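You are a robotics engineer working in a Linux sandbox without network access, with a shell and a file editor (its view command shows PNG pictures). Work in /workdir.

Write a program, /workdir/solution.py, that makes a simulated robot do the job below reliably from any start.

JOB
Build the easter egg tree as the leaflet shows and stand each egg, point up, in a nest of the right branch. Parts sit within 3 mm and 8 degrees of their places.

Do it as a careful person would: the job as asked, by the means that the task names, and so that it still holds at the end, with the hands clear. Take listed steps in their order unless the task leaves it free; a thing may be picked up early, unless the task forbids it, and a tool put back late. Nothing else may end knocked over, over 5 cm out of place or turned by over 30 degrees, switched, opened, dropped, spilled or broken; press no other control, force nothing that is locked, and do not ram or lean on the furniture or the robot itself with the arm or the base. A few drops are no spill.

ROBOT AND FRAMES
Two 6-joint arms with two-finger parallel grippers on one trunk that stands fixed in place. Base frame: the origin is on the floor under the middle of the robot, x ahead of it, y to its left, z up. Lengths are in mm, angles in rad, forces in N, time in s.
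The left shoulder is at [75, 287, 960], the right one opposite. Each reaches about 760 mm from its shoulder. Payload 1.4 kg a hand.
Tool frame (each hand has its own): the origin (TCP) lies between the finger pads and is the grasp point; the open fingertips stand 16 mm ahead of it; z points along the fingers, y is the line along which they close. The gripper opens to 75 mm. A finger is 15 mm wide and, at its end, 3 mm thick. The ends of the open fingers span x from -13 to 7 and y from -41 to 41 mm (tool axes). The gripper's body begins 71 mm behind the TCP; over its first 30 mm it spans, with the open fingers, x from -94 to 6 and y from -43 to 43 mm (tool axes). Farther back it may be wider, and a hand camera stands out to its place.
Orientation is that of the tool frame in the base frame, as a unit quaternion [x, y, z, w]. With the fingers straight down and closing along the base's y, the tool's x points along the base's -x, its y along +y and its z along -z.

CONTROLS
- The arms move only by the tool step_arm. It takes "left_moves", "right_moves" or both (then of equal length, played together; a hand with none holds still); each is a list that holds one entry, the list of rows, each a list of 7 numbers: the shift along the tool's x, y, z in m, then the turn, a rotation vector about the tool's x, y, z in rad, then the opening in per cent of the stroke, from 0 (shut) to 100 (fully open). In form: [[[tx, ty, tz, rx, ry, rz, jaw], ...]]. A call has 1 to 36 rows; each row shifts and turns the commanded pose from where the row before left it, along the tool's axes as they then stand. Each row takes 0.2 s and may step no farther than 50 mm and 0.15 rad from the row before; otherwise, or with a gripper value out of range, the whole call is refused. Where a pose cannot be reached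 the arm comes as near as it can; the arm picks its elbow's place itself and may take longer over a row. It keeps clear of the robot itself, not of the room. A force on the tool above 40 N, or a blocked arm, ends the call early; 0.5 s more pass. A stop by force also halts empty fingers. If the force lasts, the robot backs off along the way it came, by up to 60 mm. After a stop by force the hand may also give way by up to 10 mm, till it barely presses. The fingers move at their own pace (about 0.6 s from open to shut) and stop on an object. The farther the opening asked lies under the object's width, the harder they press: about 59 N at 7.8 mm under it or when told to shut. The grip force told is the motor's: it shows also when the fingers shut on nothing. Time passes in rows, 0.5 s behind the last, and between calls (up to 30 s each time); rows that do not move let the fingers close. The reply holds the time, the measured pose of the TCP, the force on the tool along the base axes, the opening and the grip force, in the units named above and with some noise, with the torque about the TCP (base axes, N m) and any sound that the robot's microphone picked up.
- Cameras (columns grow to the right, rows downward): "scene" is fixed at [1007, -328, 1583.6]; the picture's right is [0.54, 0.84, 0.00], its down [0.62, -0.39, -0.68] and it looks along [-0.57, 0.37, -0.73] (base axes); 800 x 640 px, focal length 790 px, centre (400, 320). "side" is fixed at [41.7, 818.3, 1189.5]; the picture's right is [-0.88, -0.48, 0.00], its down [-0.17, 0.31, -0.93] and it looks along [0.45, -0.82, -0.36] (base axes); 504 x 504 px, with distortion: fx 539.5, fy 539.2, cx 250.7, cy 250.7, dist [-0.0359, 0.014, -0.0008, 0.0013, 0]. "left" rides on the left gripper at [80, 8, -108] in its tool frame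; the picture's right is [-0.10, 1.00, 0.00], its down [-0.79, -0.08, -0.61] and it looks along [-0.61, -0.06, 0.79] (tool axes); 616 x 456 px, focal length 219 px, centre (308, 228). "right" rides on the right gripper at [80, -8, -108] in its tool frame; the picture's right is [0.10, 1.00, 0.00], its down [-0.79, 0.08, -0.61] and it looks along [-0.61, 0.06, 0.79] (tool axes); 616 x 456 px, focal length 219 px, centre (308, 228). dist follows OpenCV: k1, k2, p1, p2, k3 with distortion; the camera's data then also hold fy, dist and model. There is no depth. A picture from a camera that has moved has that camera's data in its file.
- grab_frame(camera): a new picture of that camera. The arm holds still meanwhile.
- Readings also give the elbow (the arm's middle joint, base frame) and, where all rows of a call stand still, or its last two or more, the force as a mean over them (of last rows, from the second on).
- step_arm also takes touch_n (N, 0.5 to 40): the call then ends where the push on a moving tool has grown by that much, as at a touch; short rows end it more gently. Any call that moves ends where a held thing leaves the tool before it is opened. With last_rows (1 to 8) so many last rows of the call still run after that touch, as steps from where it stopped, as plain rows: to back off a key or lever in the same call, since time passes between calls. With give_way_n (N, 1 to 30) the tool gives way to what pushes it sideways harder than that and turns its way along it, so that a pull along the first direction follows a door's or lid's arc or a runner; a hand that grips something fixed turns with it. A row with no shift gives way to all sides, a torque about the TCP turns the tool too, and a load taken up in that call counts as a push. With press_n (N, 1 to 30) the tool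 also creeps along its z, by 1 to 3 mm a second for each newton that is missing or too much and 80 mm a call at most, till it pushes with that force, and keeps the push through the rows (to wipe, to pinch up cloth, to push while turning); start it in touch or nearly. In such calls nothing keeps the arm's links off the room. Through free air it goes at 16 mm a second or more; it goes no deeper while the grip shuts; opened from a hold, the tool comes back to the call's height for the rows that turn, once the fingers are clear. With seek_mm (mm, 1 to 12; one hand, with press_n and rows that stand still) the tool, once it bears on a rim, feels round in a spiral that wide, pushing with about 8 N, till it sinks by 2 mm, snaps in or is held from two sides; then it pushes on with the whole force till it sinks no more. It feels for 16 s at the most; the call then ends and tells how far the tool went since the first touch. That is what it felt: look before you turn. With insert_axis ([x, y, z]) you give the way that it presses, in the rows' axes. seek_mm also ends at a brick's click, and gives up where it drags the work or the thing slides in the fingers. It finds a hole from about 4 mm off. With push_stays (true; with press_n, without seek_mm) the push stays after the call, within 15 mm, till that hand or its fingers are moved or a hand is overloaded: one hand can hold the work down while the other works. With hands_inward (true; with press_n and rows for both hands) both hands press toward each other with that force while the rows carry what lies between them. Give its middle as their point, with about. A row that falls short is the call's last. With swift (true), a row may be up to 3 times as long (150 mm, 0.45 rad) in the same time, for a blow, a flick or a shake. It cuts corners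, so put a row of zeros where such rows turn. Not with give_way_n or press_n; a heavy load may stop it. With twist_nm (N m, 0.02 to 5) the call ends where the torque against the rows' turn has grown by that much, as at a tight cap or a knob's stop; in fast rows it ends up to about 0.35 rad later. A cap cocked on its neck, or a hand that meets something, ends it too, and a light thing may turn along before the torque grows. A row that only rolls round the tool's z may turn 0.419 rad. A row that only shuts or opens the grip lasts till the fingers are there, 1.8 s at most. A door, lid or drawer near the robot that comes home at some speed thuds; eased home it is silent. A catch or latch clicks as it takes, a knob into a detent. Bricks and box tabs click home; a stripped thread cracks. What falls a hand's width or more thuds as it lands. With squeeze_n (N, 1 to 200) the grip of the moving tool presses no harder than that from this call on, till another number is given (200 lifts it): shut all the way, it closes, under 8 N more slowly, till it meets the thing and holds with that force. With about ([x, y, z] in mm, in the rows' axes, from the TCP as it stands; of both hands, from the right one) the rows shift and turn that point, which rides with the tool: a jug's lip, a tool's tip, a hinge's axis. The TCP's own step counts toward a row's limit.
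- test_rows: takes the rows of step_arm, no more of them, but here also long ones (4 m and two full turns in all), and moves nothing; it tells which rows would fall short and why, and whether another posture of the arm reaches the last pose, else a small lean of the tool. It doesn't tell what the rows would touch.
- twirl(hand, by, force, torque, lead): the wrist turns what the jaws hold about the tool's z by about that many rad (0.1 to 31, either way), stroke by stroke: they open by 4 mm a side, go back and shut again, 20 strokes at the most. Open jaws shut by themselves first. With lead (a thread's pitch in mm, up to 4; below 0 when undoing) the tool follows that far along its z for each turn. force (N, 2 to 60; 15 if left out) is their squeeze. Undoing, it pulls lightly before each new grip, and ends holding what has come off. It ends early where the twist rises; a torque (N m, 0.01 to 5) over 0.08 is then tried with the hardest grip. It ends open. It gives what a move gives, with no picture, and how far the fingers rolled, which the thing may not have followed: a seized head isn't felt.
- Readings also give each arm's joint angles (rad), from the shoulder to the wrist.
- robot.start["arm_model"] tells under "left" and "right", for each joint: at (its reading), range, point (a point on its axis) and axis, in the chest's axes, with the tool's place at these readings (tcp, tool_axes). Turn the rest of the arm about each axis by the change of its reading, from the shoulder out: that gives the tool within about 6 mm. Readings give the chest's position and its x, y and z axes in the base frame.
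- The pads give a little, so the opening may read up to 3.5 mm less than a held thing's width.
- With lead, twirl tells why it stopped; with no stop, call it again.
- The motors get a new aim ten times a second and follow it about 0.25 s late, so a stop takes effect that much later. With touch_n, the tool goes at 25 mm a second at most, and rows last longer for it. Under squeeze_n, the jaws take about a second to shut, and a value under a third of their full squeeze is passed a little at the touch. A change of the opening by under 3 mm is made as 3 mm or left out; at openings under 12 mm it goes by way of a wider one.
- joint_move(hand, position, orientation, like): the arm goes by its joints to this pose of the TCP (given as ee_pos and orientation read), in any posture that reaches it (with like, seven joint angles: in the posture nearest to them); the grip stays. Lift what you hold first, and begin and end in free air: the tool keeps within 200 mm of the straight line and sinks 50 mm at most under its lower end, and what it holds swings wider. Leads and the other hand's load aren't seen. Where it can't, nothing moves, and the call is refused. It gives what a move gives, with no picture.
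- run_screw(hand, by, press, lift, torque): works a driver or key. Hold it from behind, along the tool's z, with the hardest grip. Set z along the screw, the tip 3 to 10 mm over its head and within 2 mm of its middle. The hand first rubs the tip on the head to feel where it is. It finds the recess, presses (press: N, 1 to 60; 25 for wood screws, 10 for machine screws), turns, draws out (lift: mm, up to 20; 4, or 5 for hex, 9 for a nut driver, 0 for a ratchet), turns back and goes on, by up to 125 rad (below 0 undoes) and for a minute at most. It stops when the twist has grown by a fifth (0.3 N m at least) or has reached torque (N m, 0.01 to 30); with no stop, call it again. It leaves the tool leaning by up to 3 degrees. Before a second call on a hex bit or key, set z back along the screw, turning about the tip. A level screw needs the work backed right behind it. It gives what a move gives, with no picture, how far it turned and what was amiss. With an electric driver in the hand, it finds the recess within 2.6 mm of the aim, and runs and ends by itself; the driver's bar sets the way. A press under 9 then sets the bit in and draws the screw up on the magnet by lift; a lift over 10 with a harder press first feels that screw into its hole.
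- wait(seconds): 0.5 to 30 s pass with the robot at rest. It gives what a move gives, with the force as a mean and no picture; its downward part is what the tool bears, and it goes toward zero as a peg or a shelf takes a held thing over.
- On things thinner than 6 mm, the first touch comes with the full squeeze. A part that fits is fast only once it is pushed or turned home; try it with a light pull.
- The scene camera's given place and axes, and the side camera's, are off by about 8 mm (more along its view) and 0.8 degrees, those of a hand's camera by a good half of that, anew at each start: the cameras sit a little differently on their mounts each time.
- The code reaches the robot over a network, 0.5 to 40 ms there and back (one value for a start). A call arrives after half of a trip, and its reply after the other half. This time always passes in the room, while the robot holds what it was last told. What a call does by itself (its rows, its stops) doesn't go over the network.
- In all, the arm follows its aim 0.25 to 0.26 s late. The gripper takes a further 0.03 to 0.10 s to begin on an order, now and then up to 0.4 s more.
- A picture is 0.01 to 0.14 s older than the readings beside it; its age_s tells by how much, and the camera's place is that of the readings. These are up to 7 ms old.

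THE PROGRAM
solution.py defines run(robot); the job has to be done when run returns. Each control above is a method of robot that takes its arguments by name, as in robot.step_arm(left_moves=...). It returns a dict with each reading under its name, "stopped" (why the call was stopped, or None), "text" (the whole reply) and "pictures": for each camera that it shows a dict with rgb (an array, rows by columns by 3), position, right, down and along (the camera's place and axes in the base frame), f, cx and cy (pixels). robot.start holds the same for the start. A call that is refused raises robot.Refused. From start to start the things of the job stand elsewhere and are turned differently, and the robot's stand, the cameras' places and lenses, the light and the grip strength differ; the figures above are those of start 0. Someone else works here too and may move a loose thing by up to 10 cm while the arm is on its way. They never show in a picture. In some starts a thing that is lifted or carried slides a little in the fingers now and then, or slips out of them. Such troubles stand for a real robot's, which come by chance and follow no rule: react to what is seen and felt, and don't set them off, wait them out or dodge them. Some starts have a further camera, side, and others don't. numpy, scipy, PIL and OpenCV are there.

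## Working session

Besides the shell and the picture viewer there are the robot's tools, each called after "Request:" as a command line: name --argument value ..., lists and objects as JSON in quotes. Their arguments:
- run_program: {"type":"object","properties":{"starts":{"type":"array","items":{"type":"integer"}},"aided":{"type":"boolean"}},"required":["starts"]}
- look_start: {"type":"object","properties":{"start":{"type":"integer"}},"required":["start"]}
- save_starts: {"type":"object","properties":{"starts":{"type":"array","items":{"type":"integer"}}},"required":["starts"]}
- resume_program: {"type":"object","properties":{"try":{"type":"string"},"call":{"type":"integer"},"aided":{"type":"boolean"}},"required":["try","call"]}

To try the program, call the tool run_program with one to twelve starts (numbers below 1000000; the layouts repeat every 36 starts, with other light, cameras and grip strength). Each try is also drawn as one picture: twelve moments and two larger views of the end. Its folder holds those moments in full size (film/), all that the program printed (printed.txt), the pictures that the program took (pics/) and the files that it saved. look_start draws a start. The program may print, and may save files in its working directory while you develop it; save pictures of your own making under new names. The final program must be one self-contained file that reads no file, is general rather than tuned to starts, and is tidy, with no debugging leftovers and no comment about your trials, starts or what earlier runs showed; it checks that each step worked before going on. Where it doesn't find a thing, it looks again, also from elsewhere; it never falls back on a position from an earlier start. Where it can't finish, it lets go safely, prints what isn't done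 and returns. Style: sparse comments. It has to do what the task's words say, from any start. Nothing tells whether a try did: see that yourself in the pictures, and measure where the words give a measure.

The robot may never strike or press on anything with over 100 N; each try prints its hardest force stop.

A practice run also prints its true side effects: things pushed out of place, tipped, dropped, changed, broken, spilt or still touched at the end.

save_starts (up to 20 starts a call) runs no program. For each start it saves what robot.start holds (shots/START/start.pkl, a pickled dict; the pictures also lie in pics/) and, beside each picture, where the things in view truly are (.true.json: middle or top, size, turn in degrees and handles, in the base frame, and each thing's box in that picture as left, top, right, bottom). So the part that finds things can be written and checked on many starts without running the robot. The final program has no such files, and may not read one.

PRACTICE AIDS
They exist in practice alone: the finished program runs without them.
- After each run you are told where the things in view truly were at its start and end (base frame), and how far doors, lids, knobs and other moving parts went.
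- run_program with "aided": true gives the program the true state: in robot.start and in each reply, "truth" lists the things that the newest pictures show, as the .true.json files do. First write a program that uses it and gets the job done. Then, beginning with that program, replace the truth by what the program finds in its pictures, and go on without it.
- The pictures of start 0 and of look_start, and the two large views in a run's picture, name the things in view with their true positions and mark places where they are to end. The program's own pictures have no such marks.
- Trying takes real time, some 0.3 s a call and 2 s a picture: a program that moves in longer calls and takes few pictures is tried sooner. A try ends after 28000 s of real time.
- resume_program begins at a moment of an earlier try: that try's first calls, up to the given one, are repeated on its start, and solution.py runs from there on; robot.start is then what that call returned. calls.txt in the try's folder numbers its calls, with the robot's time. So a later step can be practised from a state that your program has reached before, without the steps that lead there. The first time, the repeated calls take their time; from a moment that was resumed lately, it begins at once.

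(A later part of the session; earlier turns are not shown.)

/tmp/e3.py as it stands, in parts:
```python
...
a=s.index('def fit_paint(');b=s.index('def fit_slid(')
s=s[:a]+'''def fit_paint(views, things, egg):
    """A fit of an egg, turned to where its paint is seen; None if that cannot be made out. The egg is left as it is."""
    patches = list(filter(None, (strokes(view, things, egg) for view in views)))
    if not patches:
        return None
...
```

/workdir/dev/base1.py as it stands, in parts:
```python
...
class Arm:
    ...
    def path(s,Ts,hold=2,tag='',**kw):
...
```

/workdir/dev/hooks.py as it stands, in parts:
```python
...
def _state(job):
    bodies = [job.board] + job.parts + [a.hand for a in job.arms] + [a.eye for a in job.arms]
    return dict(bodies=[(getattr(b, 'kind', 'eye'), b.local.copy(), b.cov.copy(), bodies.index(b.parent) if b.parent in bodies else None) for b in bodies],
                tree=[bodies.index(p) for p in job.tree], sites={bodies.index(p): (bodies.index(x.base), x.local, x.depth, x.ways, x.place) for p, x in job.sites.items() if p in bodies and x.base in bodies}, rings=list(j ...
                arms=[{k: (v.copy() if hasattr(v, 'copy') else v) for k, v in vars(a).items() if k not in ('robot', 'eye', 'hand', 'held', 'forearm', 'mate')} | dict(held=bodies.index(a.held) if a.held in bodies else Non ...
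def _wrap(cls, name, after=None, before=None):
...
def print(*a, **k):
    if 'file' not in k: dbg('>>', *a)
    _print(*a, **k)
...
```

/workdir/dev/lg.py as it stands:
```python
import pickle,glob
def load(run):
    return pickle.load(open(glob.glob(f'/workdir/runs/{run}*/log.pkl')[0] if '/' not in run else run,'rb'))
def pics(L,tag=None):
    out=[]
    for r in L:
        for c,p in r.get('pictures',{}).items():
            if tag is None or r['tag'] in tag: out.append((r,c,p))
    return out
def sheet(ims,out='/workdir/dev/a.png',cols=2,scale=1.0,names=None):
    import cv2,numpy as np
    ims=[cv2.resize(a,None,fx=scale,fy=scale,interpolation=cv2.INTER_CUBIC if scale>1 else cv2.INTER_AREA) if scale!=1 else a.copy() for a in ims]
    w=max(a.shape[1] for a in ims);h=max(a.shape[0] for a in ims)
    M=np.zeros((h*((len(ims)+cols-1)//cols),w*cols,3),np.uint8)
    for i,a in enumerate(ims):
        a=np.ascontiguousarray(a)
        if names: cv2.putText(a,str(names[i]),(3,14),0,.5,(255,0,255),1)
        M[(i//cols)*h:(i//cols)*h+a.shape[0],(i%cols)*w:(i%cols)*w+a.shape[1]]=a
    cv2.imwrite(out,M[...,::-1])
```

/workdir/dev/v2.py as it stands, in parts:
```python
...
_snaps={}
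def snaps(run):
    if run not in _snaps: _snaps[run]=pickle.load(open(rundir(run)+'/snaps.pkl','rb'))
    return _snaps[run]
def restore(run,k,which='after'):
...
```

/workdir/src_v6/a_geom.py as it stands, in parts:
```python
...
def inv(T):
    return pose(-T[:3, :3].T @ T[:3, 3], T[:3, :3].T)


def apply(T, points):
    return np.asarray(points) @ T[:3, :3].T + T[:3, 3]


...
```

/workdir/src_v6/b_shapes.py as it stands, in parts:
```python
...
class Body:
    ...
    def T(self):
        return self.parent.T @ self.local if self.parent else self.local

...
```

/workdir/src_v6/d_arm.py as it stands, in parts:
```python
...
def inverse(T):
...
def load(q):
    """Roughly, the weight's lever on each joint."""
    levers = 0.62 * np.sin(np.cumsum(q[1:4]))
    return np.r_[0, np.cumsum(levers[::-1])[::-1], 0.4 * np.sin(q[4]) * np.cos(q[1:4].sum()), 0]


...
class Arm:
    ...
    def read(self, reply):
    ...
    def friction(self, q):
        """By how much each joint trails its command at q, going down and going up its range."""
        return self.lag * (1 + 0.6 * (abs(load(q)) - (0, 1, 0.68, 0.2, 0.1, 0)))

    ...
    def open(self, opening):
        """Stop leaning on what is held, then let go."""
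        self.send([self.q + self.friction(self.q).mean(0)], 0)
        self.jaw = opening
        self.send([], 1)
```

```bash
cd /workdir; export OMP_NUM_THREADS=1; grep -n "bird\|bi:" runs/016_start157/log.txt | head -60 | cut -c1-220; cat dev/w5.py | head -30
```

```text
4:[4 6s] search 20.2s missing ['bird'] sb [-59.8 224.9   0. ] lean 0.0 hd 90.0; mb [ 20.2 224.8   0.1] lean 0.1 hd 90.0; lb [100.  224.7   0. ] lean 0.1 hd 90.0; be [  19.4 -249.9   -0. ] lean 0.0 hd -6.0; re [  19.6 -17
7:[6 35s] search 0.1s missing ['bird'] 
113:[100 183s] look#33 r 1.5mm 0.3deg m0.57 bi:29/38 0.4s
252:[201 321s] look#59 l 2.0mm 0.4deg m0.74 bi:39/44 0.6s
413:[329 526s] FORGET bird [ 337.9 -305.6  752. ] lean 0.0 hd -0.6
417:[331 534s] plan 0.4s bird [ 337.  -306.3  752. ] lean 0.0 hd 2.4 cost 6.1 right to board [ 342.2 -151.1  752. ] tilt -10 rough 0
422:[335 542s] look#98 r 0.6mm 0.2deg m0.57 bi:291/56 0.5s
425:[337 545s] look#99 r 0.4mm 0.1deg m0.57 bi:271/54 0.5s
431:[342 552s] look#101 r 1.0mm 0.1deg m0.76 held [ 0.2 -0.5  0. ] [ 0.3 -0.1 -0.9] bi:127/61 0.5s
434:[344 554s] look#102 r 0.4mm 0.1deg m0.72 held [ 0.2  0.5 -0.1] [-0.4 -0.4 -0.2] bi:161/66 0.5s
439:[348 558s] PUT bird on board [-1.5 -0.6  0. ] lean 0.0 hd 0.6 holds True | tree leans [0.1 0.1 0.1 0.2 0.2 0.2]
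440:[348 558s] plan 0.1s bird [ 340.7 -151.2  752. ] lean 0.0 hd 0.7 cost 2.8 left to trunk piece [438.2  14.7 916. ] tilt -20 rough 0
442:[351 572s] look#104 l 3.3mm 0.5deg m0.65 bi:239/39 0.7s
445:[353 575s] look#105 l 1.2mm 0.2deg m0.63 bi:174/41 0.6s
448:[355 577s] look#106 l 0.3mm 0.1deg m0.65 bi:181/37 0.5s
449:[355 577s] FORGET bird [ 339.8 -151.3  752. ] lean 0.0 hd 0.9
451:[355 577s] >> the bird is not where it was
452:[355 577s] plan 16.2s bird [ 343.4 -169.1  765.6] lean 94.1 hd 12.1 cost 28.4 right to board [ 339.7 -278.3  767. ] tilt -75 rough 1
453:[358 607s] look#107 r 1.1mm 0.2deg m0.59 bi:156/45 0.4s
455:[360 610s] look#108 r 0.2mm 0.1deg m0.58 bi:224/57 0.4s
458:[362 612s] look#109 r 1.2mm 0.2deg m0.58 bi:262/58 0.4s
461:[364 614s] look#110 r 0.2mm 0.0deg m0.74 held [0.7 0.1 0.7] [-1.2 -0.2 -0.9] bi:262/44 0.4s
464:[367 619s] look#111 r 1.1mm 0.2deg m0.71 held [ 1.   1.5 -0.7] [ 1.9 -1.3 -0.9] bi:264/66 0.3s
467:[369 621s] look#112 r 0.4mm 0.1deg m0.69 held [ 0.1  0.  -0.1] [-0.2 -0.2 -0.1] bi:261/63 0.3s
470:[373 624s] look#113 r 0.6mm 0.1deg m0.47 bi:234/53 0.4s
472:[373 624s] PUT bird on board [-2.9  1.2  0.8] lean 1.0 hd -1.1 holds True | tree leans [0.1 0.1 0.1 0.1 0.1 0.1]
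473:[373 624s] plan 3.1s bird [ 336.9 -279.6  767.7] lean 93.5 hd 8.9 cost 10.1 right to board [ 387.6 -205.7  752. ] tilt -55 rough 1
475:[375 632s] look#114 r 2.3mm 0.4deg m0.60 bi:168/60 0.4s
482:[380 639s] FORGET bird [ 338.1 -280.9  767.7] lean 93.7 hd 6.7
483:[380 639s] >> no hold on the bird
487:[383 649s] plan 15.3s bird [ 335.2 -264.8  764.8] lean 94.7 hd 32.4 cost 27.9 right to board [ 340.1 -279.3  766.5] tilt -60 rough 1
489:[385 670s] look#117 r 1.4mm 0.3deg m0.48 bi:238/55 0.3s
492:[387 673s] look#118 r 0.4mm 0.2deg m0.49 bi:270/48 0.4s
495:[389 675s] look#119 r 0.0mm 0.0deg m0.74 held [-0.5  0.   0. ] [ 0.2  1.1 -0.7] bi:270/52 0.3s
498:[392 679s] look#120 r 0.4mm 0.2deg m0.67 held [-0.8  1.2  0. ] [ 4.9  1.2 -3.1] bi:259/48 0.3s
499:[392 679s]   slid bird share 0.63 by 2.1
502:[394 681s] look#121 r 1.0mm 0.2deg m0.68 held [-0.1  0.4 -0.2] [0.3 0.3 0.3] bi:261/63 0.3s
507:[398 685s] PUT bird on board [-0.3  0.3 -0.6] lean 1.3 hd 0.0 holds True | tree leans [0.1 0.1 0.1 0.1 0.1 0.1]
508:[398 685s] plan 2.7s bird [ 339.9 -278.4  766.8] lean 95.1 hd 5.0 cost 10.2 right to board [ 387.8 -205.8  752. ] tilt -55 rough 1
519:[407 708s] look#126 r 1.3mm 0.1deg m0.64 held [-1.2  0.4 -0.5] [ 1.8  1.6 -2.1] bi:212/74 0.5s
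522:[409 710s] look#127 r 0.7mm 0.2deg m0.62 held [-0.6  0.2  0.3] [1.2 1.  0.4] bi:190/59 0.5s
523:[409 710s]   slid bird share 0.71 by -5.3
525:[411 712s] look#128 r 0.4mm 0.2deg m0.60 held [ 0.2 -0.1  0.1] [0.  0.5 0.2] bi:197/52 0.5s
526:[411 712s]   slid bird share 0.58 by -3.9
528:[413 714s] look#129 r 0.3mm 0.0deg m0.58 held [ 0.6 -0.  -0.4] [ 0.  -0.1 -0.2] be:22/59 bi:177/52 0.5s
529:[413 714s]   slid bird share 0.51 by -5.0
532:[417 718s] look#130 r 0.6mm 0.2deg m0.51 bi:223/44 0.5s
533:[417 718s] FORGET bird [ 389.7 -206.8  752. ] lean 0.0 hd 90.1
534:[417 718s] search 0.2s missing ['bird'] 
535:[417 718s] PUT bird on board [ -1.   -2.1 -17.2] lean 0.0 hd -0.0 holds False | tree leans [0.1 0.2 0.1 0.  0.  0.1]
538:[419 724s] search 0.1s missing ['bird'] 
540:[420 724s] search 0.2s missing ['bird'] 
543:[422 729s] search 0.2s missing ['bird'] 
546:[424 736s] search 0.1s missing ['bird'] 
549:[426 741s] search 0.2s missing ['bird'] 
552:[428 745s] search 0.1s missing ['bird'] 
554:[429 745s] search 0.2s missing ['bird'] 
557:[431 750s] search 0.1s missing ['bird'] 
560:[433 754s] search 0.1s missing ['bird'] 
563:[435 759s] search 0.2s missing ['bird'] 
# RUN a b kind...: est vs truth (bbox centres) for kinds
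exec(open('/workdir/dev/u1.py').read().split("if __name__")[0])
import glob
run=sys.argv[1] if '_' in sys.argv[1] else sorted(glob.glob('/workdir/runs/*_start'+sys.argv[1]))[-1].split('/')[-1]
SN,TR=load(run)
for k in range(*map(int,sys.argv[2].split(':'))):
    st=SN[k]['after'];W=worlds(st);B=st['bodies'];tr=(TR.get(st['pic']) or [])+((TR.get(st['pic']-1) or []) if len(SN[k]['arms'])==2 else [])
    f=[i for i,b in enumerate(B) if b[0]=='foot'][0];tf=true_of(tr,'foot',W[f][:3,3]);off=(np.array(tf['centre'])-apply(W[f],UP*18)) if tf else np.zeros(3)*np.nan
    o=[]
    for i,b in enumerate(B):
        if any(b[0].startswith(x) for x in sys.argv[3:]):
            c=bbc(b[0],W[i]);t=true_of(tr,b[0],c+np.nan_to_num(off))
            if t: o.append('%s%s est%s l%.0f h%.0f true%s l%s y%s'%(b[0][:3],'*' if b[3] is not None and b[3]>=len(B)-2 else '',c+off,lean(W[i])/DEG,heading(W[i])/DEG,np.array(t['centre']).astype(int),int(t['tilt']),int(t['yaw'])))
    print(k,' | '.join(o))
```

```bash
cd /workdir; export OMP_NUM_THREADS=1; python3 dev/w5.py 157 102:140 bird | cut -c1-150; S=330 python3 dev/sh.py 157 340,-151,785 45 103 104 105 106 107; cat dev/sh.py | head -30
```

```text
102 bir* est[ 342.7 -155.7  785.5] l0 h0 true[ 343 -155  782] l1 y-90
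103 bir est[ 343.  -156.1  784.9] l0 h1 true[ 343 -156  782] l0 y-90
104 bir est[ 341.9 -156.1  784.9] l0 h1 true[ 344 -201  764] l99 y91
105 bir est[ 342.  -156.2  784.9] l0 h1 true[ 344 -201  764] l99 y91
106 bir est[ 342.  -156.2  784.9] l0 h1 true[ 344 -201  764] l99 y89
107 bir est[ 345.7 -203.   767.4] l94 h11 true[ 344 -201  764] l99 y89
108 bir est[ 344.4 -202.9  767.5] l94 h11 true[ 344 -201  764] l99 y89
109 bir est[ 344.4 -203.   767.6] l95 h10 true[ 344 -201  764] l99 y89
110 bir est[ 345.6 -203.7  768.4] l94 h9 true[ 346 -202  765] l98 y81
111 bir* est[ 342.4 -313.2  790.8] l96 h7 true[ 343 -312  787] l99 y68
112 bir* est[ 338.5 -313.7  769. ] l94 h8 true[ 339 -312  765] l97 y65
113 bir est[ 339.5 -314.3  768.8] l94 h9 true[ 340 -313  764] l99 y86
114 bir est[ 339.5 -315.4  768.8] l94 h6 true[ 340 -313  764] l99 y86
115 bir est[ 339.5 -315.5  768.8] l94 h7 true[ 340 -313  764] l99 y86
116 
117 bir est[ 350.7 -297.   767. ] l94 h34 true[ 349 -295  764] l99 y121
118 bir est[ 350.6 -296.9  767.2] l94 h34 true[ 349 -295  764] l99 y121
119 bir est[ 351.4 -296.4  767.2] l94 h34 true[ 349 -294  764] l99 y123
120 bir* est[ 341.9 -313.1  788. ] l100 h2 true[ 341 -310  787] l100 y91
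121 bir* est[ 343.1 -313.4  768.5] l95 h5 true[ 342 -309  768] l96 y66
122 bir est[ 342.8 -313.   767.2] l95 h5 true[ 343 -310  764] l99 y89
123 bir est[ 342.6 -312.   767.2] l95 h4 true[ 343 -310  764] l99 y89
124 bir est[ 342.5 -312.1  767.1] l95 h5 true[ 343 -310  764] l99 y89
125 bir est[ 343.9 -311.7  766.9] l96 h4 true[ 344 -310  764] l99 y91
126 bir* est[ 388.3 -212.9  805.1] l3 h88 true[ 388 -212  802] l4 y-2
127 bir* est[ 390.5 -213.8  787.1] l2 h90 true[ 386 -213  784] l11 y-1
128 bir* est[ 393.  -211.2  788.9] l1 h90 true[ 391 -210  784] l16 y-1
129 bir* est[ 395.6 -210.7  789.5] l2 h89 true[ 394 -210  785] l22 y-1
130 bir est[ 392.3 -212.1  784.9] l0 h90 true[ 423 -196  774] l72 y-103
131 
132 
133 
134 
135 
136 
137 
138 
139 
# python3 dev/sh.py RUN WHAT HALF k k k...   overlays round the held part / a kind / whole (-)
exec(open('/workdir/dev/v2.py').read())
run,what,half=sys.argv[1],sys.argv[2],int(sys.argv[3]);ims=[]
if '_' not in run: run=sorted(glob.glob(f'/workdir/runs/*_start{run}'))[-1].split('/')[-1]
for k in map(int,sys.argv[4:]):
    job,arms=restore(run,k);h=job.holder()
    if what=='-': c=None
    elif what=='held': c=middle(h.held) if h else arms[0].hand.T[:3,3]
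    elif what=='top': c=middle(job.tree[-1])+UP*20
    elif what=='tool': c=arms[0].hand.T[:3,3]
    else: c=np.array(what.split(','),float)
    for v in views_of(job,arms):
        a=overlay(v,job.things,c,half,int(os.environ.get('S',400)),draw=not os.environ.get('RAW'));cv2.putText(a,str(k),(4,16),0,.6,(255,255,255),2);ims.append(a)
n=int(os.environ.get('N',4))
while len(ims)%n and len(ims)>n: ims.append(ims[0]*0)
cv2.imwrite('/workdir/dev/a.png',np.vstack([np.hstack(ims[i:i+n]) for i in range(0,len(ims),n)])[...,::-1])
```

View /workdir/dev/a.png

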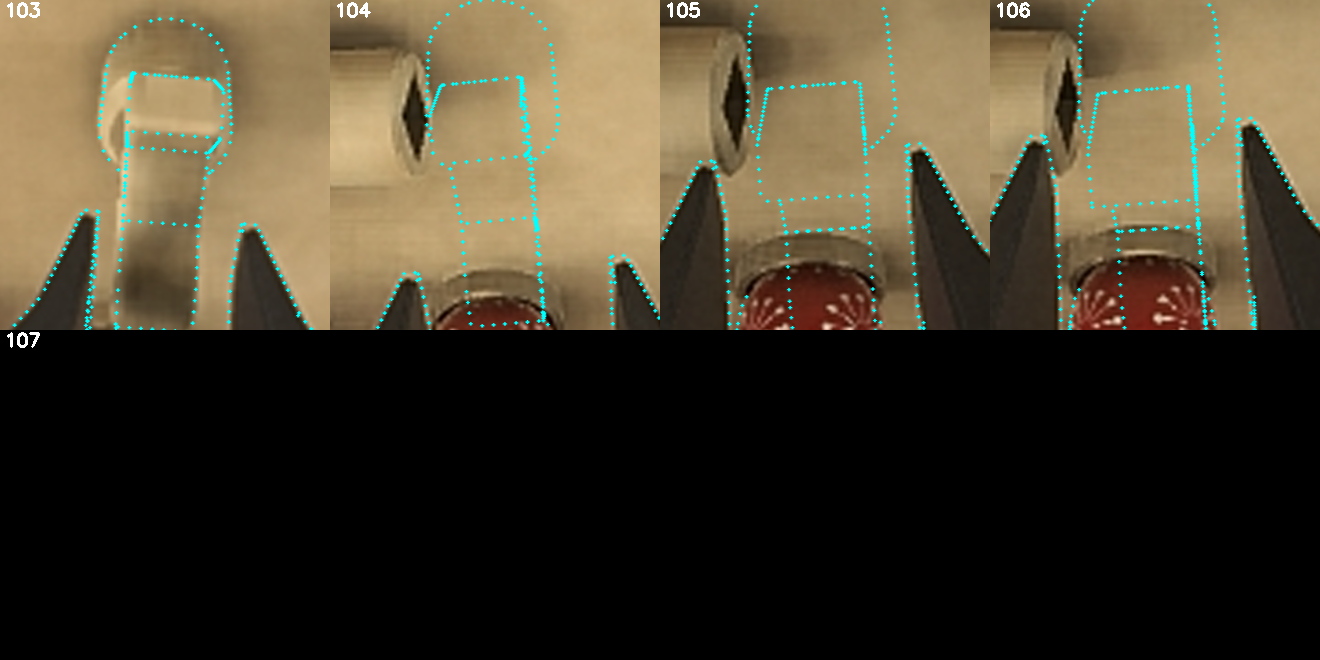

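```bash
cd /workdir; export OMP_NUM_THREADS=1; sed -n 430,445p runs/016_start157/log.txt | cut -c1-200; sed -n 346,354p runs/016_start157/calls.txt | cut -c1-200; ls runs/016_start157 runs/016_start157/film; sed -n 509,535p runs/016_start157/log.txt | cut -c1-200
```

```text
[341 552s] travel 0.2s right err [-1.7  0.   0.5]
[342 552s] look#101 r 1.0mm 0.1deg m0.76 held [ 0.2 -0.5  0. ] [ 0.3 -0.1 -0.9] bi:127/61 0.5s
[342 552s] search 0.0s missing [] 
[343 554s]   line r err [-1.9 -0.4  0.5] F [-0.9  0.5 -0.5]
[344 554s] look#102 r 0.4mm 0.1deg m0.72 held [ 0.2  0.5 -0.1] [-0.4 -0.4 -0.2] bi:161/66 0.5s
[346 556s]   open r (25.2,) 25.4
[347 558s]   line r err [0.9 0.6 1.1] F [ 0.1  0.6 -0.3]
[348 558s] look#103 r 0.8mm 0.2deg m0.71  0.5s
[348 558s] search 0.0s missing [] 
[348 558s] PUT bird on board [-1.5 -0.6  0. ] lean 0.0 hd 0.6 holds True | tree leans [0.1 0.1 0.1 0.2 0.2 0.2]
[348 558s] plan 0.1s bird [ 340.7 -151.2  752. ] lean 0.0 hd 0.7 cost 2.8 left to trunk piece [438.2  14.7 916. ] tilt -20 rough 0
[350 572s] travel 2.2s left err [-2.6  1.3  1.5]
[351 572s] look#104 l 3.3mm 0.5deg m0.65 bi:239/39 0.7s
[351 572s] search 0.0s missing [] 
[352 575s]   line l err [ 2.4 -0.9  3.3] F [-0.1  0.9 -0.3]
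[353 575s] look#105 l 1.2mm 0.2deg m0.63 bi:174/41 0.6s
346 556.5 s step_arm
347 558.1 s step_arm
348 558.1 s grab_frame
349 564.3 s step_arm
350 572.0 s step_arm
351 572.0 s grab_frame
352 574.6 s step_arm
353 574.7 s grab_frame
354 577.2 s step_arm
runs/016_start157:
calls.txt
film
film.png
log.txt
pics
printed.txt
snaps.pkl
solution.py
truth.pkl

runs/016_start157/film:
00_0s.png
01_107s.png
02_286s.png
03_572s.png
04_821s.png
05_960s.png
06_1071s.png
07_1216s.png
08_1270s.png
09_1324s.png
10_1403s.png
11_1468s.png
[399 693s] travel 0.4s right err [-0.7  0.6  1.9]
[400 693s] look#123 r 1.6mm 0.3deg m0.65  0.4s
[400 693s] search 0.0s missing [] 
[401 696s]   line r err [ 1.6 -0.4  0.5] F [-0.6 -1.  -0.2]
[402 696s] look#124 r 1.1mm 0.3deg m0.63  0.3s
[402 696s] search 0.0s missing [] 
[403 698s]   grip r (40,) 58.9 39.5
[404 698s] look#125 r 0.2mm 0.1deg m0.75 held [-0.5  0.  -0.4] [ 0.6  0.2 -0.7]  0.4s
[405 700s]   line r err [-1.9  0.6 -2.5] F [-0.6  0.7 -1.4]
[406 708s] travel 0.5s right err [-1.6 -1.2 -2. ]
[407 708s] look#126 r 1.3mm 0.1deg m0.64 held [-1.2  0.4 -0.5] [ 1.8  1.6 -2.1] bi:212/74 0.5s
[407 708s] search 0.0s missing [] 
[408 710s]   line r err [-0.4 -1.7  0.6] F [-0.1  0.4 -2.1]
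[409 710s] look#127 r 0.7mm 0.2deg m0.62 held [-0.6  0.2  0.3] [1.2 1.  0.4] bi:190/59 0.5s
[409 710s]   slid bird share 0.71 by -5.3
[410 712s]   line r err [ 2.  -0.6  4.1] F [0.  0.3 1.8]
[411 712s] look#128 r 0.4mm 0.2deg m0.60 held [ 0.2 -0.1  0.1] [0.  0.5 0.2] bi:197/52 0.5s
[411 712s]   slid bird share 0.58 by -3.9
[412 714s]   line r err [ 4.6 -0.7  6.8] F [-0.6  0.4 -2.1]
[413 714s] look#129 r 0.3mm 0.0deg m0.58 held [ 0.6 -0.  -0.4] [ 0.  -0.1 -0.2] be:22/59 bi:177/52 0.5s
[413 714s]   slid bird share 0.51 by -5.0
[415 716s]   open r (68.9,) 68.8
[416 718s]   line r err [3.1 1.  7.6] F [-1.9  0.4  2. ]
[417 718s] look#130 r 0.6mm 0.2deg m0.51 bi:223/44 0.5s
[417 718s] FORGET bird [ 389.7 -206.8  752. ] lean 0.0 hd 90.1
[417 718s] search 0.2s missing ['bird'] 
[417 718s] PUT bird on board [ -1.   -2.1 -17.2] lean 0.0 hd -0.0 holds False | tree leans [0.1 0.2 0.1 0.  0.  0.1]
```

```bash
cd /workdir; export OMP_NUM_THREADS=1; S=330 python3 dev/sh.py 157 389,-207,785 70 126 127 128 129 130 131 132 133; cat > /tmp/q.py <<'E'
exec(open('/workdir/dev/v2.py').read())
for k in range(124,131):
    job,arms=restore('016_start157',k);a=arms[0]
    print(k,a.q,a.hand.T[:3,3],a.hand.T[:3,2],a.hand.T[:3,1], a.held and a.held.T[:3,3])
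print([apply(job.board.T,r) for r in job.rings])
E
python3 /tmp/q.py
```

```text
124 [-0.59  0.82  1.9   0.84 -0.61  0.89] [ 341.9  -338.3   773.02] [ 0.05  0.64 -0.77] [1.   0.01 0.07] None
125 [-0.58  0.82  1.9   0.84 -0.61  0.89] [ 341.92 -338.25  772.92] [ 0.05  0.64 -0.77] [1.   0.01 0.07] [ 340.99 -277.07  766.98]
126 [ 0.36  0.07  2.78 -0.63  0.25  0.24] [ 373.53 -207.32  833.11] [ 0.82  0.03 -0.57] [-0.03  1.    0.01] [ 384.61 -208.56  772.26]
127 [ 0.34  0.22  2.84 -0.89  0.22  0.22] [ 373.85 -208.91  814.28] [ 0.85  0.06 -0.53] [-0.05  1.    0.03] [ 387.42 -209.35  754.26]
128 [ 0.34  0.27  2.84 -0.98  0.21  0.23] [ 380.43 -206.83  814.38] [ 0.87  0.07 -0.5 ] [-0.05  1.    0.04] [ 390.8  -206.05  756.04]
129 [ 0.34  0.32  2.84 -1.06  0.22  0.23] [ 385.64 -207.21  814.02] [ 0.88  0.06 -0.47] [-0.04  1.    0.05] [ 393.79 -204.93  756.64]
130 [ 0.34  0.14  2.83 -0.9   0.22  0.23] [ 389.19 -205.53  844.41] [ 0.89  0.07 -0.45] [-0.04  1.    0.06] None
[array([ 437.31, -235.36,  752.  ]), array([ 437.27, -160.44,  752.  ]), array([ 437.47, -310.22,  752.  ]), array([ 517.01, -235.03,  752.  ]), array([ 517.03, -160.4 ,  752.  ]), array([ 517.85, -310.49,  752.  ])]
```

View /workdir/dev/a.png

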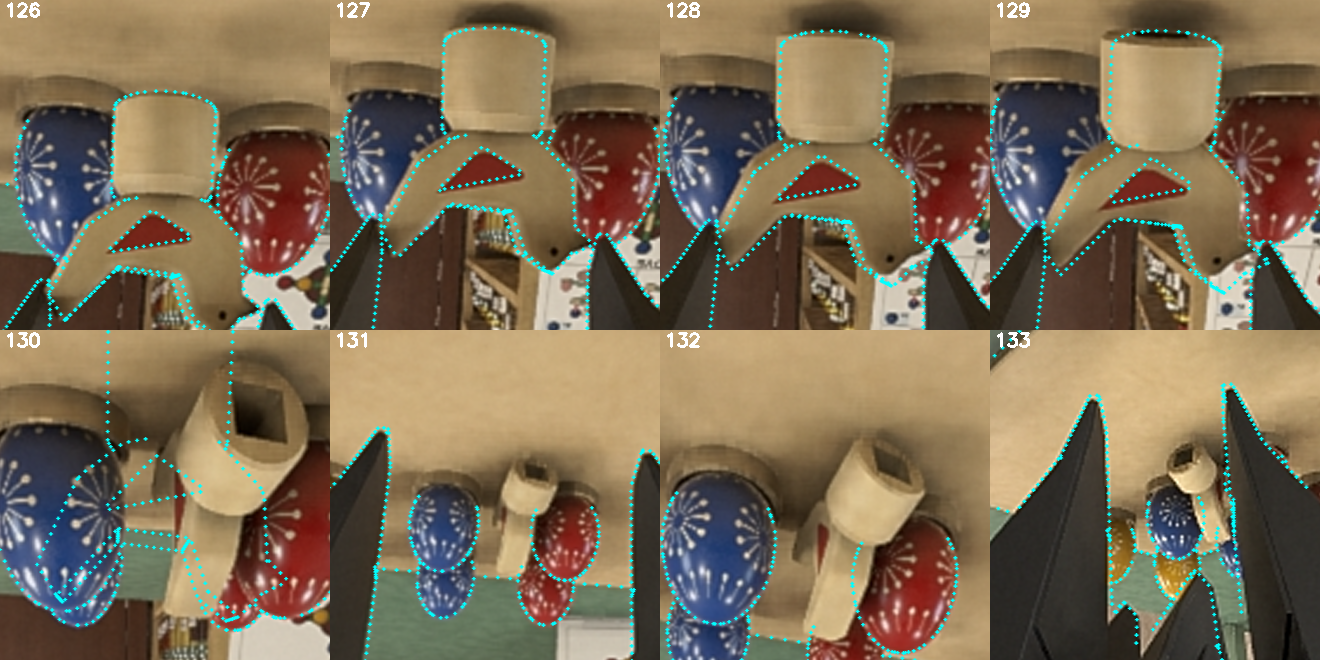

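```bash
cd /workdir; export OMP_NUM_THREADS=1; cat > /tmp/q.py <<'E'
exec(open('/workdir/dev/v2.py').read())
st=pickle.load(open('/workdir/shots/0/start.pkl','rb'))
m=st['arm_model']['right']
print(m if not isinstance(m,dict) else {k:v for k,v in m.items()})
for k in (127,128,129):
    job,arms=restore('016_start157',k);a=arms[0]
    print(k,a.reply['text'][:700].replace('\n',' | '));print('cmd',inverse(inv(a.foot)@a.command),'q',a.q,'fr',a.friction(a.q)*1000)
rows=[]
for d in sorted(glob.glob('runs/01[1-6]_*')):
    try: S=snaps(os.path.basename(d))
    except Exception: continue
    for sn in S:
        for a in sn['after']['arms']:
            if a['q'][2]>2.7: rows.append(np.r_[a['q'],inverse(inv(a['foot'])@a['command'])-a['q']])
    _snaps.clear()
rows=np.unique(np.round(rows,3),axis=0);rows=rows[np.argsort(-rows[:,2])]
print(len(rows));print(rows[:40])
E
python3 /tmp/q.py
```

```text
{'at': [-0.66724, 0.08674, 0.0, 1.78041, 1.27828, 1.58127, -0.6524], 'range': [[-2.58309, 3.01942], [-1.53589, 2.05949], [0.0, 0.0], [0.03491, 3.05433], [-1.53589, 1.53589], [0.03491, 3.10669], [-2.05949, 2.05949]], 'point': [[60.0, -300.0, -40.9], [75.7, -312.4, 0.0], [75.7, -312.4, 0.0], [93.7, -326.5, 263.0], [291.5, -482.4, 248.9], [322.3, -506.6, 174.7], [290.9, -482.4, 139.6]], 'axis': [[0.0, 0.0, 1.0], [0.6188, 0.7855, 0.0], [0.0, 0.0, 0.0], [0.6188, 0.7855, 0.0], [0.6188, 0.7855, 0.0], [-0.7855, 0.6188, 0.0039], [-0.0095, -0.0058, -0.9999]], 'slides': [False, False, False, False, False, False, False], 'tcp': [245.7, -482.5, 9.0], 'tool_axes': [[-0.9998, 0.0149, 0.0094], [0.0149, 0.9999, -0.0059], [-0.0095, -0.0058, -0.9999]]}
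127 time: 709.9 | left_ee_pos: [281.3, 462.8, 972.5] | left_orientation: [-0.247, 0.969, 0.0, 0.005] | left_contact_force: [0.1, -0.1, 0.9] | left_wrist_torque: [-0.01, 0.01, 0.01] | left_grip_width: 34.1 | left_gripper_force: 0.0 | left_joint angles: [-0.616, 0.168, 0.0, 1.672, 1.293, 1.567, -0.117] | left_elbow: [112.0, 337.0, 1220.0] | right_ee_pos: [379.2, -213.9, 807.5] | right_orientation: [-0.003, 0.881, 0.037, 0.471] | right_contact_force: [-0.1, 0.4, -2.1] | right_wrist_torque: [-0.11, 0.03, -0.05] | right_grip_width: 58.9 | right_gripper_force: 39.9 | right_joint angles: [0.342, 0.222, 0.0, 2.841, -0.89, 1.785, 0.222] | right_elbow: [134.2, -274.0, 1218.0] | right joints allow a turn about the tool's z of: [1.92, -2.26
cmd [ 0.35  0.23  2.84 -0.91  0.21  0.23] q [ 0.34  0.22  2.84 -0.89  0.22  0.22] fr [[ -5.05 -20.28 -15.34 -38.16 -16.91 -12.92]
 [  9.55  25.84  14.82  10.74  18.42  21.4 ]]
128 time: 712.0 | left_ee_pos: [281.3, 462.8, 972.4] | left_orientation: [-0.247, 0.969, 0.0, 0.005] | left_contact_force: [-0.7, -0.1, 0.3] | left_wrist_torque: [-0.02, 0.01, -0.01] | left_grip_width: 34.1 | left_gripper_force: 0.1 | left_joint angles: [-0.616, 0.168, 0.0, 1.672, 1.293, 1.567, -0.117] | left_elbow: [112.0, 337.0, 1220.0] | right_ee_pos: [385.7, -211.8, 807.3] | right_orientation: [0.001, 0.872, 0.046, 0.487] | right_contact_force: [0.0, 0.3, 1.8] | right_wrist_torque: [-0.05, 0.06, -0.03] | right_grip_width: 58.9 | right_gripper_force: 39.7 | right_joint angles: [0.339, 0.274, 0.0, 2.843, -0.984, 1.78, 0.225] | right_elbow: [146.2, -269.9, 1214.0] | right joints allow a turn about the tool's z of: [1.745, -2.26
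cmd [ 0.34  0.29  2.84 -1.    0.21  0.23] q [ 0.34  0.27  2.84 -0.98  0.21  0.23] fr [[ -5.05 -20.44 -15.14 -38.42 -16.86 -12.92]
 [  9.55  26.05  14.63  10.81  18.38  21.4 ]]
129 time: 714.1 | left_ee_pos: [281.3, 462.8, 972.4] | left_orientation: [-0.247, 0.969, 0.0, 0.005] | left_contact_force: [0.2, -0.3, -0.6] | left_wrist_torque: [0.01, 0.02, 0.0] | left_grip_width: 34.1 | left_gripper_force: 0.1 | left_joint angles: [-0.616, 0.168, 0.0, 1.672, 1.293, 1.567, -0.117] | left_elbow: [112.0, 337.0, 1220.0] | right_ee_pos: [391.0, -211.4, 807.0] | right_orientation: [0.009, 0.865, 0.047, 0.5] | right_contact_force: [-0.6, 0.4, -2.1] | right_wrist_torque: [0.02, -0.06, -0.06] | right_grip_width: 58.9 | right_gripper_force: 39.7 | right_joint angles: [0.34, 0.318, 0.0, 2.843, -1.059, 1.794, 0.232] | right_elbow: [157.0, -265.9, 1211.1] | right joints allow a turn about the tool's z of: [1.745, -2.269] | 
cmd [ 0.35  0.33  2.84 -1.05  0.22  0.23] q [ 0.34  0.32  2.84 -1.06  0.22  0.23] fr [[ -5.05 -20.57 -14.97 -38.61 -16.87 -12.92]
 [  9.55  26.22  14.47  10.87  18.38  21.4 ]]
30
[[ 0.34  0.32  2.84 -1.06  0.22  0.23  0.01  0.01 -0.    0.01 -0.    0.  ]
 [ 0.34  0.27  2.84 -0.98  0.21  0.23  0.01  0.02  0.   -0.02 -0.    0.01]
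 [ 0.39  0.41  2.84 -1.1   0.29  0.18  0.01  0.02 -0.01 -0.02  0.01  0.01]
 [ 0.38  0.18  2.84 -0.88  0.28  0.17  0.01  0.01  0.01 -0.01  0.01  0.01]
 [ 0.34  0.22  2.84 -0.89  0.21  0.22  0.    0.01 -0.   -0.03 -0.01  0.01]
 [ 0.42  0.38  2.84 -1.08  0.34  0.22  0.01  0.03 -0.02 -0.03  0.03  0.02]
 [ 0.41  0.39  2.84 -1.09  0.35  0.22  0.01  0.03 -0.02 -0.02  0.02  0.02]
 [ 0.4   0.16  2.84 -0.87  0.31  0.19  0.01  0.03  0.01 -0.03  0.02  0.02]
 [ 0.39  0.41  2.84 -1.12  0.29  0.18 -0.   -0.01 -0.    0.01 -0.    0.  ]
 [ 0.39  0.41  2.84 -1.12  0.29  0.18 -0.   -0.01 -0.    0.01 -0.    0.  ]
 [ 0.41  0.18  2.83 -0.88  0.32  0.21  0.01  0.01  0.01 -0.02  0.01  0.01]
 [ 0.39  0.41  2.83 -1.12  0.29  0.19 -0.   -0.01 -0.    0.01 -0.    0.  ]
 [ 0.38  0.42  2.83 -1.12  0.27  0.17 -0.01  0.01 -0.01 -0.02 -0.01 -0.02]
 [ 0.34  0.14  2.83 -0.9   0.22  0.23  0.    0.02  0.   -0.01 -0.    0.  ]
 [ 0.38  0.43  2.83 -1.13  0.27  0.17 -0.01  0.01 -0.01 -0.02 -0.01 -0.02]
 [ 0.4   0.2   2.81 -0.81  0.36  0.17 -0.01  0.01  0.01 -0.03 -0.02 -0.02]
 [ 0.4   0.33  2.79 -0.92  0.38  0.18 -0.01  0.01 -0.02 -0.01  0.01  0.01]
 [ 0.36  0.07  2.78 -0.63  0.25  0.24  0.01  0.   -0.   -0.02  0.01  0.01]
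 [ 0.4   0.33  2.78 -0.92  0.38  0.19 -0.01  0.02 -0.02  0.04  0.02  0.01]
 [ 0.41  0.34  2.77 -0.92  0.4   0.19  0.    0.02 -0.02  0.03  0.01 -0.02]
 [ 0.38  0.23  2.77 -0.72  0.32  0.12 -0.01  0.02  0.   -0.02 -0.03 -0.01]
 [ 0.41  0.19  2.76 -0.76  0.4   0.19 -0.01 -0.02 -0.01  0.02  0.   -0.01]
 [ 0.38  0.1   2.75 -0.58  0.32  0.12 -0.   -0.01 -0.02  0.02 -0.01 -0.01]
 [-0.05  0.31  2.73 -0.94 -0.    0.1  -0.   -0.01  0.01 -0.01  0.   -0.  ]
 [ 0.38  0.12  2.72 -0.52  0.33  0.18 -0.    0.01  0.01 -0.03 -0.01 -0.02]
 [-0.05  0.51  2.72 -1.14 -0.01  0.09 -0.01 -0.01  0.01 -0.01 -0.01 -0.  ]
 [-0.05  0.51  2.72 -1.14 -0.01  0.09 -0.01 -0.01  0.01 -0.01 -0.01 -0.  ]
 [ 0.62  0.42  2.71 -1.13 -0.2  -0.17 -0.01  0.03  0.02 -0.   -0.01  0.01]
 [ 0.62  0.41  2.7  -1.1  -0.2  -0.17 -0.01  0.03  0.01 -0.01 -0.01  0.01]
 [ 0.63  0.4   2.7  -1.09 -0.19 -0.17 -0.    0.03  0.01 -0.01 -0.02  0.01]]
```

```bash
cd /workdir; export OMP_NUM_THREADS=1; grep -nE "PUT|FORGET|>>|REPLY|plan|OVERLOOK|SHED" runs/016_start175/log.txt | head -32 | cut -c1-170; echo; grep -nE "PUT|FORGET|>>|REPLY|plan|OVERLOOK|SHED" runs/016_start178/log.txt | head -40 | cut -c1-170
```

```text
10:[8 46s] FORGET trunk piece [ 310.  -443.2  752.3] lean 94.0 hd -61.8
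17:[10 54s] plan 0.6s trunk piece [374.5 -91.3 752. ] lean 0.0 hd 27.9 cost 1.1 right to peg [491.3 -43.  777.9] tilt -10 rough 0
62:[46 104s] >> the right arm cannot reach
63:[46 104s] plan 0.6s trunk piece [486.9 -46.  778.1] lean 0.0 hd 88.8 cost 1.0 right to peg [492.  -43.3 778.1] tilt -10 rough 0
68:[49 114s] >> the trunk piece is in its place after all
69:[49 114s] plan 0.1s long branch [576.6 178.9 752.1] lean 0.1 hd 88.6 cost 1.8 left to trunk piece [491.1 -43.3 812.1] tilt -40 rough 0
73:[53 123s] FORGET long branch [578.4 178.5 752.1] lean 0.1 hd 90.2
75:[53 123s] >> the long branch is not where it was
82:[57 138s] plan 0.1s long branch [587.  207.3 752. ] lean 0.0 hd 89.2 cost 7.6 left to trunk piece [491.2 -43.3 812.1] tilt -40 rough 0
137:[103 209s] PUT long branch on trunk piece [0.2 0.1 0.2] lean 0.3 hd 0.1 holds True | tree leans [0.2]
138:[103 209s] plan 1.0s trunk piece [ 389.9 -166.9  752. ] lean 0.1 hd -2.8 cost 1.0 right to trunk piece [491.7 -43.6 824. ] tilt -20 rough 0
174:[132 256s] PUT trunk piece on trunk piece [-0.4 -0.7 -0.8] lean 0.7 hd -0.2 holds True | tree leans [0.2 0.3]
175:[132 256s] plan 0.1s middle branch [496.9 180.9 752. ] lean 0.1 hd 88.7 cost 2.0 left to trunk piece [491.2 -43.5 857.9] tilt -40 rough 0
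225:[174 320s] PUT middle branch on trunk piece [0.5 0.4 0.3] lean 0.4 hd -179.1 holds True | tree leans [0.2 0.2 0.2]
226:[174 320s] plan 1.0s trunk piece [ 310.2 -442.9  754.2] lean 94.3 hd -66.6 cost 2.3 right to trunk piece [491.4 -43.8 870.1] tilt -75 rough 0
280:[215 389s] PUT trunk piece on trunk piece [ 0.5  0.5 -0.1] lean 0.6 hd 88.0 holds True | tree leans [0.2 0.1 0.2 0.2]
281:[215 389s] plan 0.1s short branch [416.8 182.5 751.9] lean 0.1 hd 88.8 cost 2.4 right to trunk piece [492.2 -43.  904.2] tilt -40 rough 0
328:[251 443s] PUT short branch on trunk piece [ 0.5 -0.2 -0.3] lean 0.2 hd 0.4 holds True | tree leans [0.2 0.3 0.3 0.2 0.2]
329:[251 443s] FORGET bird [ 385.5 -362.1  752. ] lean 0.0 hd -0.6
333:[253 449s] plan 0.1s bird [ 384.5 -362.8  752. ] lean 0.0 hd 0.5 cost 1.0 right to trunk piece [491.8 -43.9 916.1] tilt -30 rough 0
388:[295 513s] PUT bird on trunk piece [ 0.5 -0.1 -0.2] lean 1.5 hd -0.6 holds True | tree leans [0.1 0.1 0.1 0.1 0.2 0.3]
389:[295 513s] plan 4.3s red egg [ 488.  -218.7  752. ] lean 0.0 hd -2.1 cost 5.8 right to board [ 393.6 -207.6  752. ] tilt 0 rough 0
417:[312 546s] PUT red egg on board [ 0.7  0.9 -0. ] lean 0.0 hd 1.1 holds True | tree leans [0.1 0.3 0.3 0.3 0.3 0.3 0.3]
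418:[312 546s] plan 0.5s red egg [ 394.3 -206.5  752. ] lean 0.0 hd -0.1 cost 2.3 left to long branch [493.2  65.6 816.6] tilt -40 rough 0
461:[342 611s] PUT red egg on long branch [-0.4 -1.1  1.5] lean 0.6 hd -110.2 holds True | tree leans [0.3 0.9 0.8 0.9 0.6 2.7 2.7]
462:[342 611s] plan 0.7s red egg [ 567.1 -220.7  752. ] lean 0.1 hd 6.8 cost 1.1 right to long branch [ 490.  -154.2  819.6] tilt 10 rough 0
516:[381 677s] PUT red egg on long branch [ 0.  -0.3 -0.1] lean 1.2 hd 0.2 holds True | tree leans [0.1 0.4 1.3 0.2 4.4 0.6 0.6 0.4]
517:[381 677s] plan 34.4s blue egg [ 485.9 -294.3  752. ] lean 0.0 hd -7.0 cost 41.0 right to board [ 347.9 -261.1  752. ] tilt -10 rough 0
518:[381 677s] plan 31.4s blue egg [ 566.2 -296.3  752. ] lean 0.0 hd 0.4 cost 41.0 right to board [ 347.9 -261.1  752. ] tilt -10 rough 0
519:[381 677s] plan 24.9s blue egg [ 485.9 -294.3  752. ] lean 0.0 hd -7.0 cost 12.8 right to board [ 436.8 -317.9  752. ] tilt -10 rough 0
547:[398 733s] PUT blue egg on board [-3.3  0.3  0. ] lean 0.0 hd 1.1 holds True | tree leans [0.1 0.1 0.1 0.1 0.1 0.1 0.1 0.1 0.2]
548:[398 733s] plan 30.4s blue egg [ 433.4 -317.6  752. ] lean 0.0 hd -0.1 cost 27.3 right to board [ 347.8 -261.1  752. ] tilt -10 rough 0

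15:[10 52s] plan 0.7s trunk piece [253.4 114.9 752. ] lean 0.0 hd 15.3 cost 1.2 left to peg [379.1 160.3 778. ] tilt -10 rough 0
52:[43 99s] PUT trunk piece on peg [-0.3  0.6  0.3] lean 1.0 hd -179.7 holds True | tree leans []
53:[43 99s] plan 0.1s long branch [455.5 388.4 752. ] lean 0.1 hd 90.9 cost 0.5 left to trunk piece [379.3 161.5 812. ] tilt 0 rough 0
64:[54 128s] REPLY step_arm stopped in row 8 (left hand): the held thing left the tool; the commanded pose is now the measured one []
65:[56 129s] >> the left arm stopped: stopped in row 8 (left hand): the held thing left the tool; the commanded pose is now the measured one
66:[56 129s] FORGET long branch [417.7 322.1 809.2] lean 1.3 hd 131.9
70:[58 132s] plan 0.2s long branch [436.1 349.6 752. ] lean 0.0 hd 112.9 cost 0.5 left to trunk piece [379.3 161.8 812. ] tilt -10 rough 0
73:[60 140s] FORGET long branch [430.8 349.4 752. ] lean 0.0 hd 115.0
75:[60 140s] >> the long branch is not where it was
79:[62 147s] plan 0.1s long branch [434.9 350.5 752. ] lean 0.0 hd 113.4 cost 0.5 left to trunk piece [379.5 162.1 812. ] tilt -10 rough 0
82:[64 152s] FORGET long branch [431.  349.4 752. ] lean 0.0 hd 115.0
84:[64 152s] >> the long branch is not where it was
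88:[66 159s] plan 0.1s long branch [435.1 350.8 752. ] lean 0.0 hd 113.3 cost 0.5 left to trunk piece [379.5 162.2 812. ] tilt -10 rough 0
91:[68 165s] FORGET long branch [430.5 349.3 752. ] lean 0.0 hd 115.2
93:[68 165s] >> the long branch is not where it was
97:[70 172s] plan 0.1s long branch [433.8 353.  752. ] lean 0.0 hd 113.7 cost 0.5 left to trunk piece [379.5 162.2 812. ] tilt -10 rough 0
100:[72 178s] FORGET long branch [430.1 349.  752. ] lean 0.0 hd 115.5
102:[72 178s] >> the long branch is not where it was
106:[74 184s] plan 0.2s long branch [435.  350.7 752. ] lean 0.0 hd 113.4 cost 0.5 left to trunk piece [379.5 162.4 812. ] tilt 0 rough 0
115:[80 195s] FORGET long branch [430.1 348.1 752. ] lean 0.0 hd 115.5
117:[80 195s] >> the long branch is not where it was
125:[85 224s] plan 0.1s long branch [434.2 349.  752. ] lean 0.0 hd 113.9 cost 0.5 left to trunk piece [379.4 162.1 812. ] tilt 0 rough 0
134:[91 235s] FORGET long branch [430.1 348.3 752. ] lean 0.0 hd 115.7
136:[91 235s] >> the long branch is not where it was
140:[93 243s] plan 0.1s long branch [434.2 353.2 752. ] lean 0.0 hd 113.4 cost 0.5 left to trunk piece [379.5 162.7 812. ] tilt 0 rough 0
183:[133 300s] PUT long branch on trunk piece [-0.2 -0.2  0.3] lean 1.0 hd 0.0 holds True | tree leans [0.2]
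184:[133 300s] plan 0.8s trunk piece [282.5 -27.1 752.1] lean 0.0 hd -0.4 cost 1.4 left to trunk piece [379.5 162.2 824. ] tilt -10 rough 0
220:[164 358s] PUT trunk piece on trunk piece [ 0.   0.2 -0.5] lean 0.7 hd 90.6 holds True | tree leans [0.1 0.1]
221:[164 358s] plan 0.1s middle branch [375.5 386.7 752. ] lean 0.1 hd 91.0 cost 0.4 left to trunk piece [379.5 161.6 858. ] tilt -10 rough 0
290:[216 428s] PUT middle branch on trunk piece [ 0.7 -0.3 -0.3] lean 0.6 hd 0.1 holds True | tree leans [0.1 0.2 0.2]
291:[216 428s] plan 1.1s trunk piece [284.1 -90.4 752. ] lean 0.0 hd -0.1 cost 1.5 left to trunk piece [379.5 161.9 870.2] tilt 0 rough 0
352:[262 497s] PUT trunk piece on trunk piece [-0.2  0.2 -0.3] lean 0.2 hd -2.2 holds True | tree leans [0.1 0.1 0.1 0.2]
353:[262 497s] plan 0.1s short branch [295.4 385.8 752. ] lean 0.1 hd 91.0 cost 0.5 left to trunk piece [378.7 162.3 904.2] tilt 0 rough 0
401:[300 549s] PUT short branch on trunk piece [ 0.1  0.2 -0.3] lean 0.4 hd 0.8 holds True | tree leans [0.  0.  0.  0.1 0.1]
402:[300 549s] FORGET bird [ 284.6 -159.8  752. ] lean 0.0 hd 1.1
406:[302 555s] plan 0.6s bird [ 285.2 -160.6  752. ] lean 0.0 hd 3.3 cost 7.5 right to board [287.2  -4.8 752. ] tilt 10 rough 0
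427:[319 579s] PUT bird on board [2.7 1.7 0. ] lean 0.0 hd -1.1 holds True | tree leans [0.1 0.1 0.1 0.1 0.1 0.1]
428:[319 579s] plan 0.1s bird [290.6  -5.6 752. ] lean 0.0 hd -45.0 cost 2.8 left to trunk piece [379.1 162.7 916.3] tilt 0 rough 0
476:[360 644s] PUT bird on trunk piece [-0.1 -0.1  0.2] lean 0.4 hd 0.1 holds True | tree leans [0.1 0.1 0.1 0.1 0.  0. ]
477:[360 644s] plan 0.5s red egg [382.  -13.3 752.1] lean 0.0 hd -4.5 cost 1.5 left to long branch [379.8 272.  817.9] tilt 10 rough 0
```

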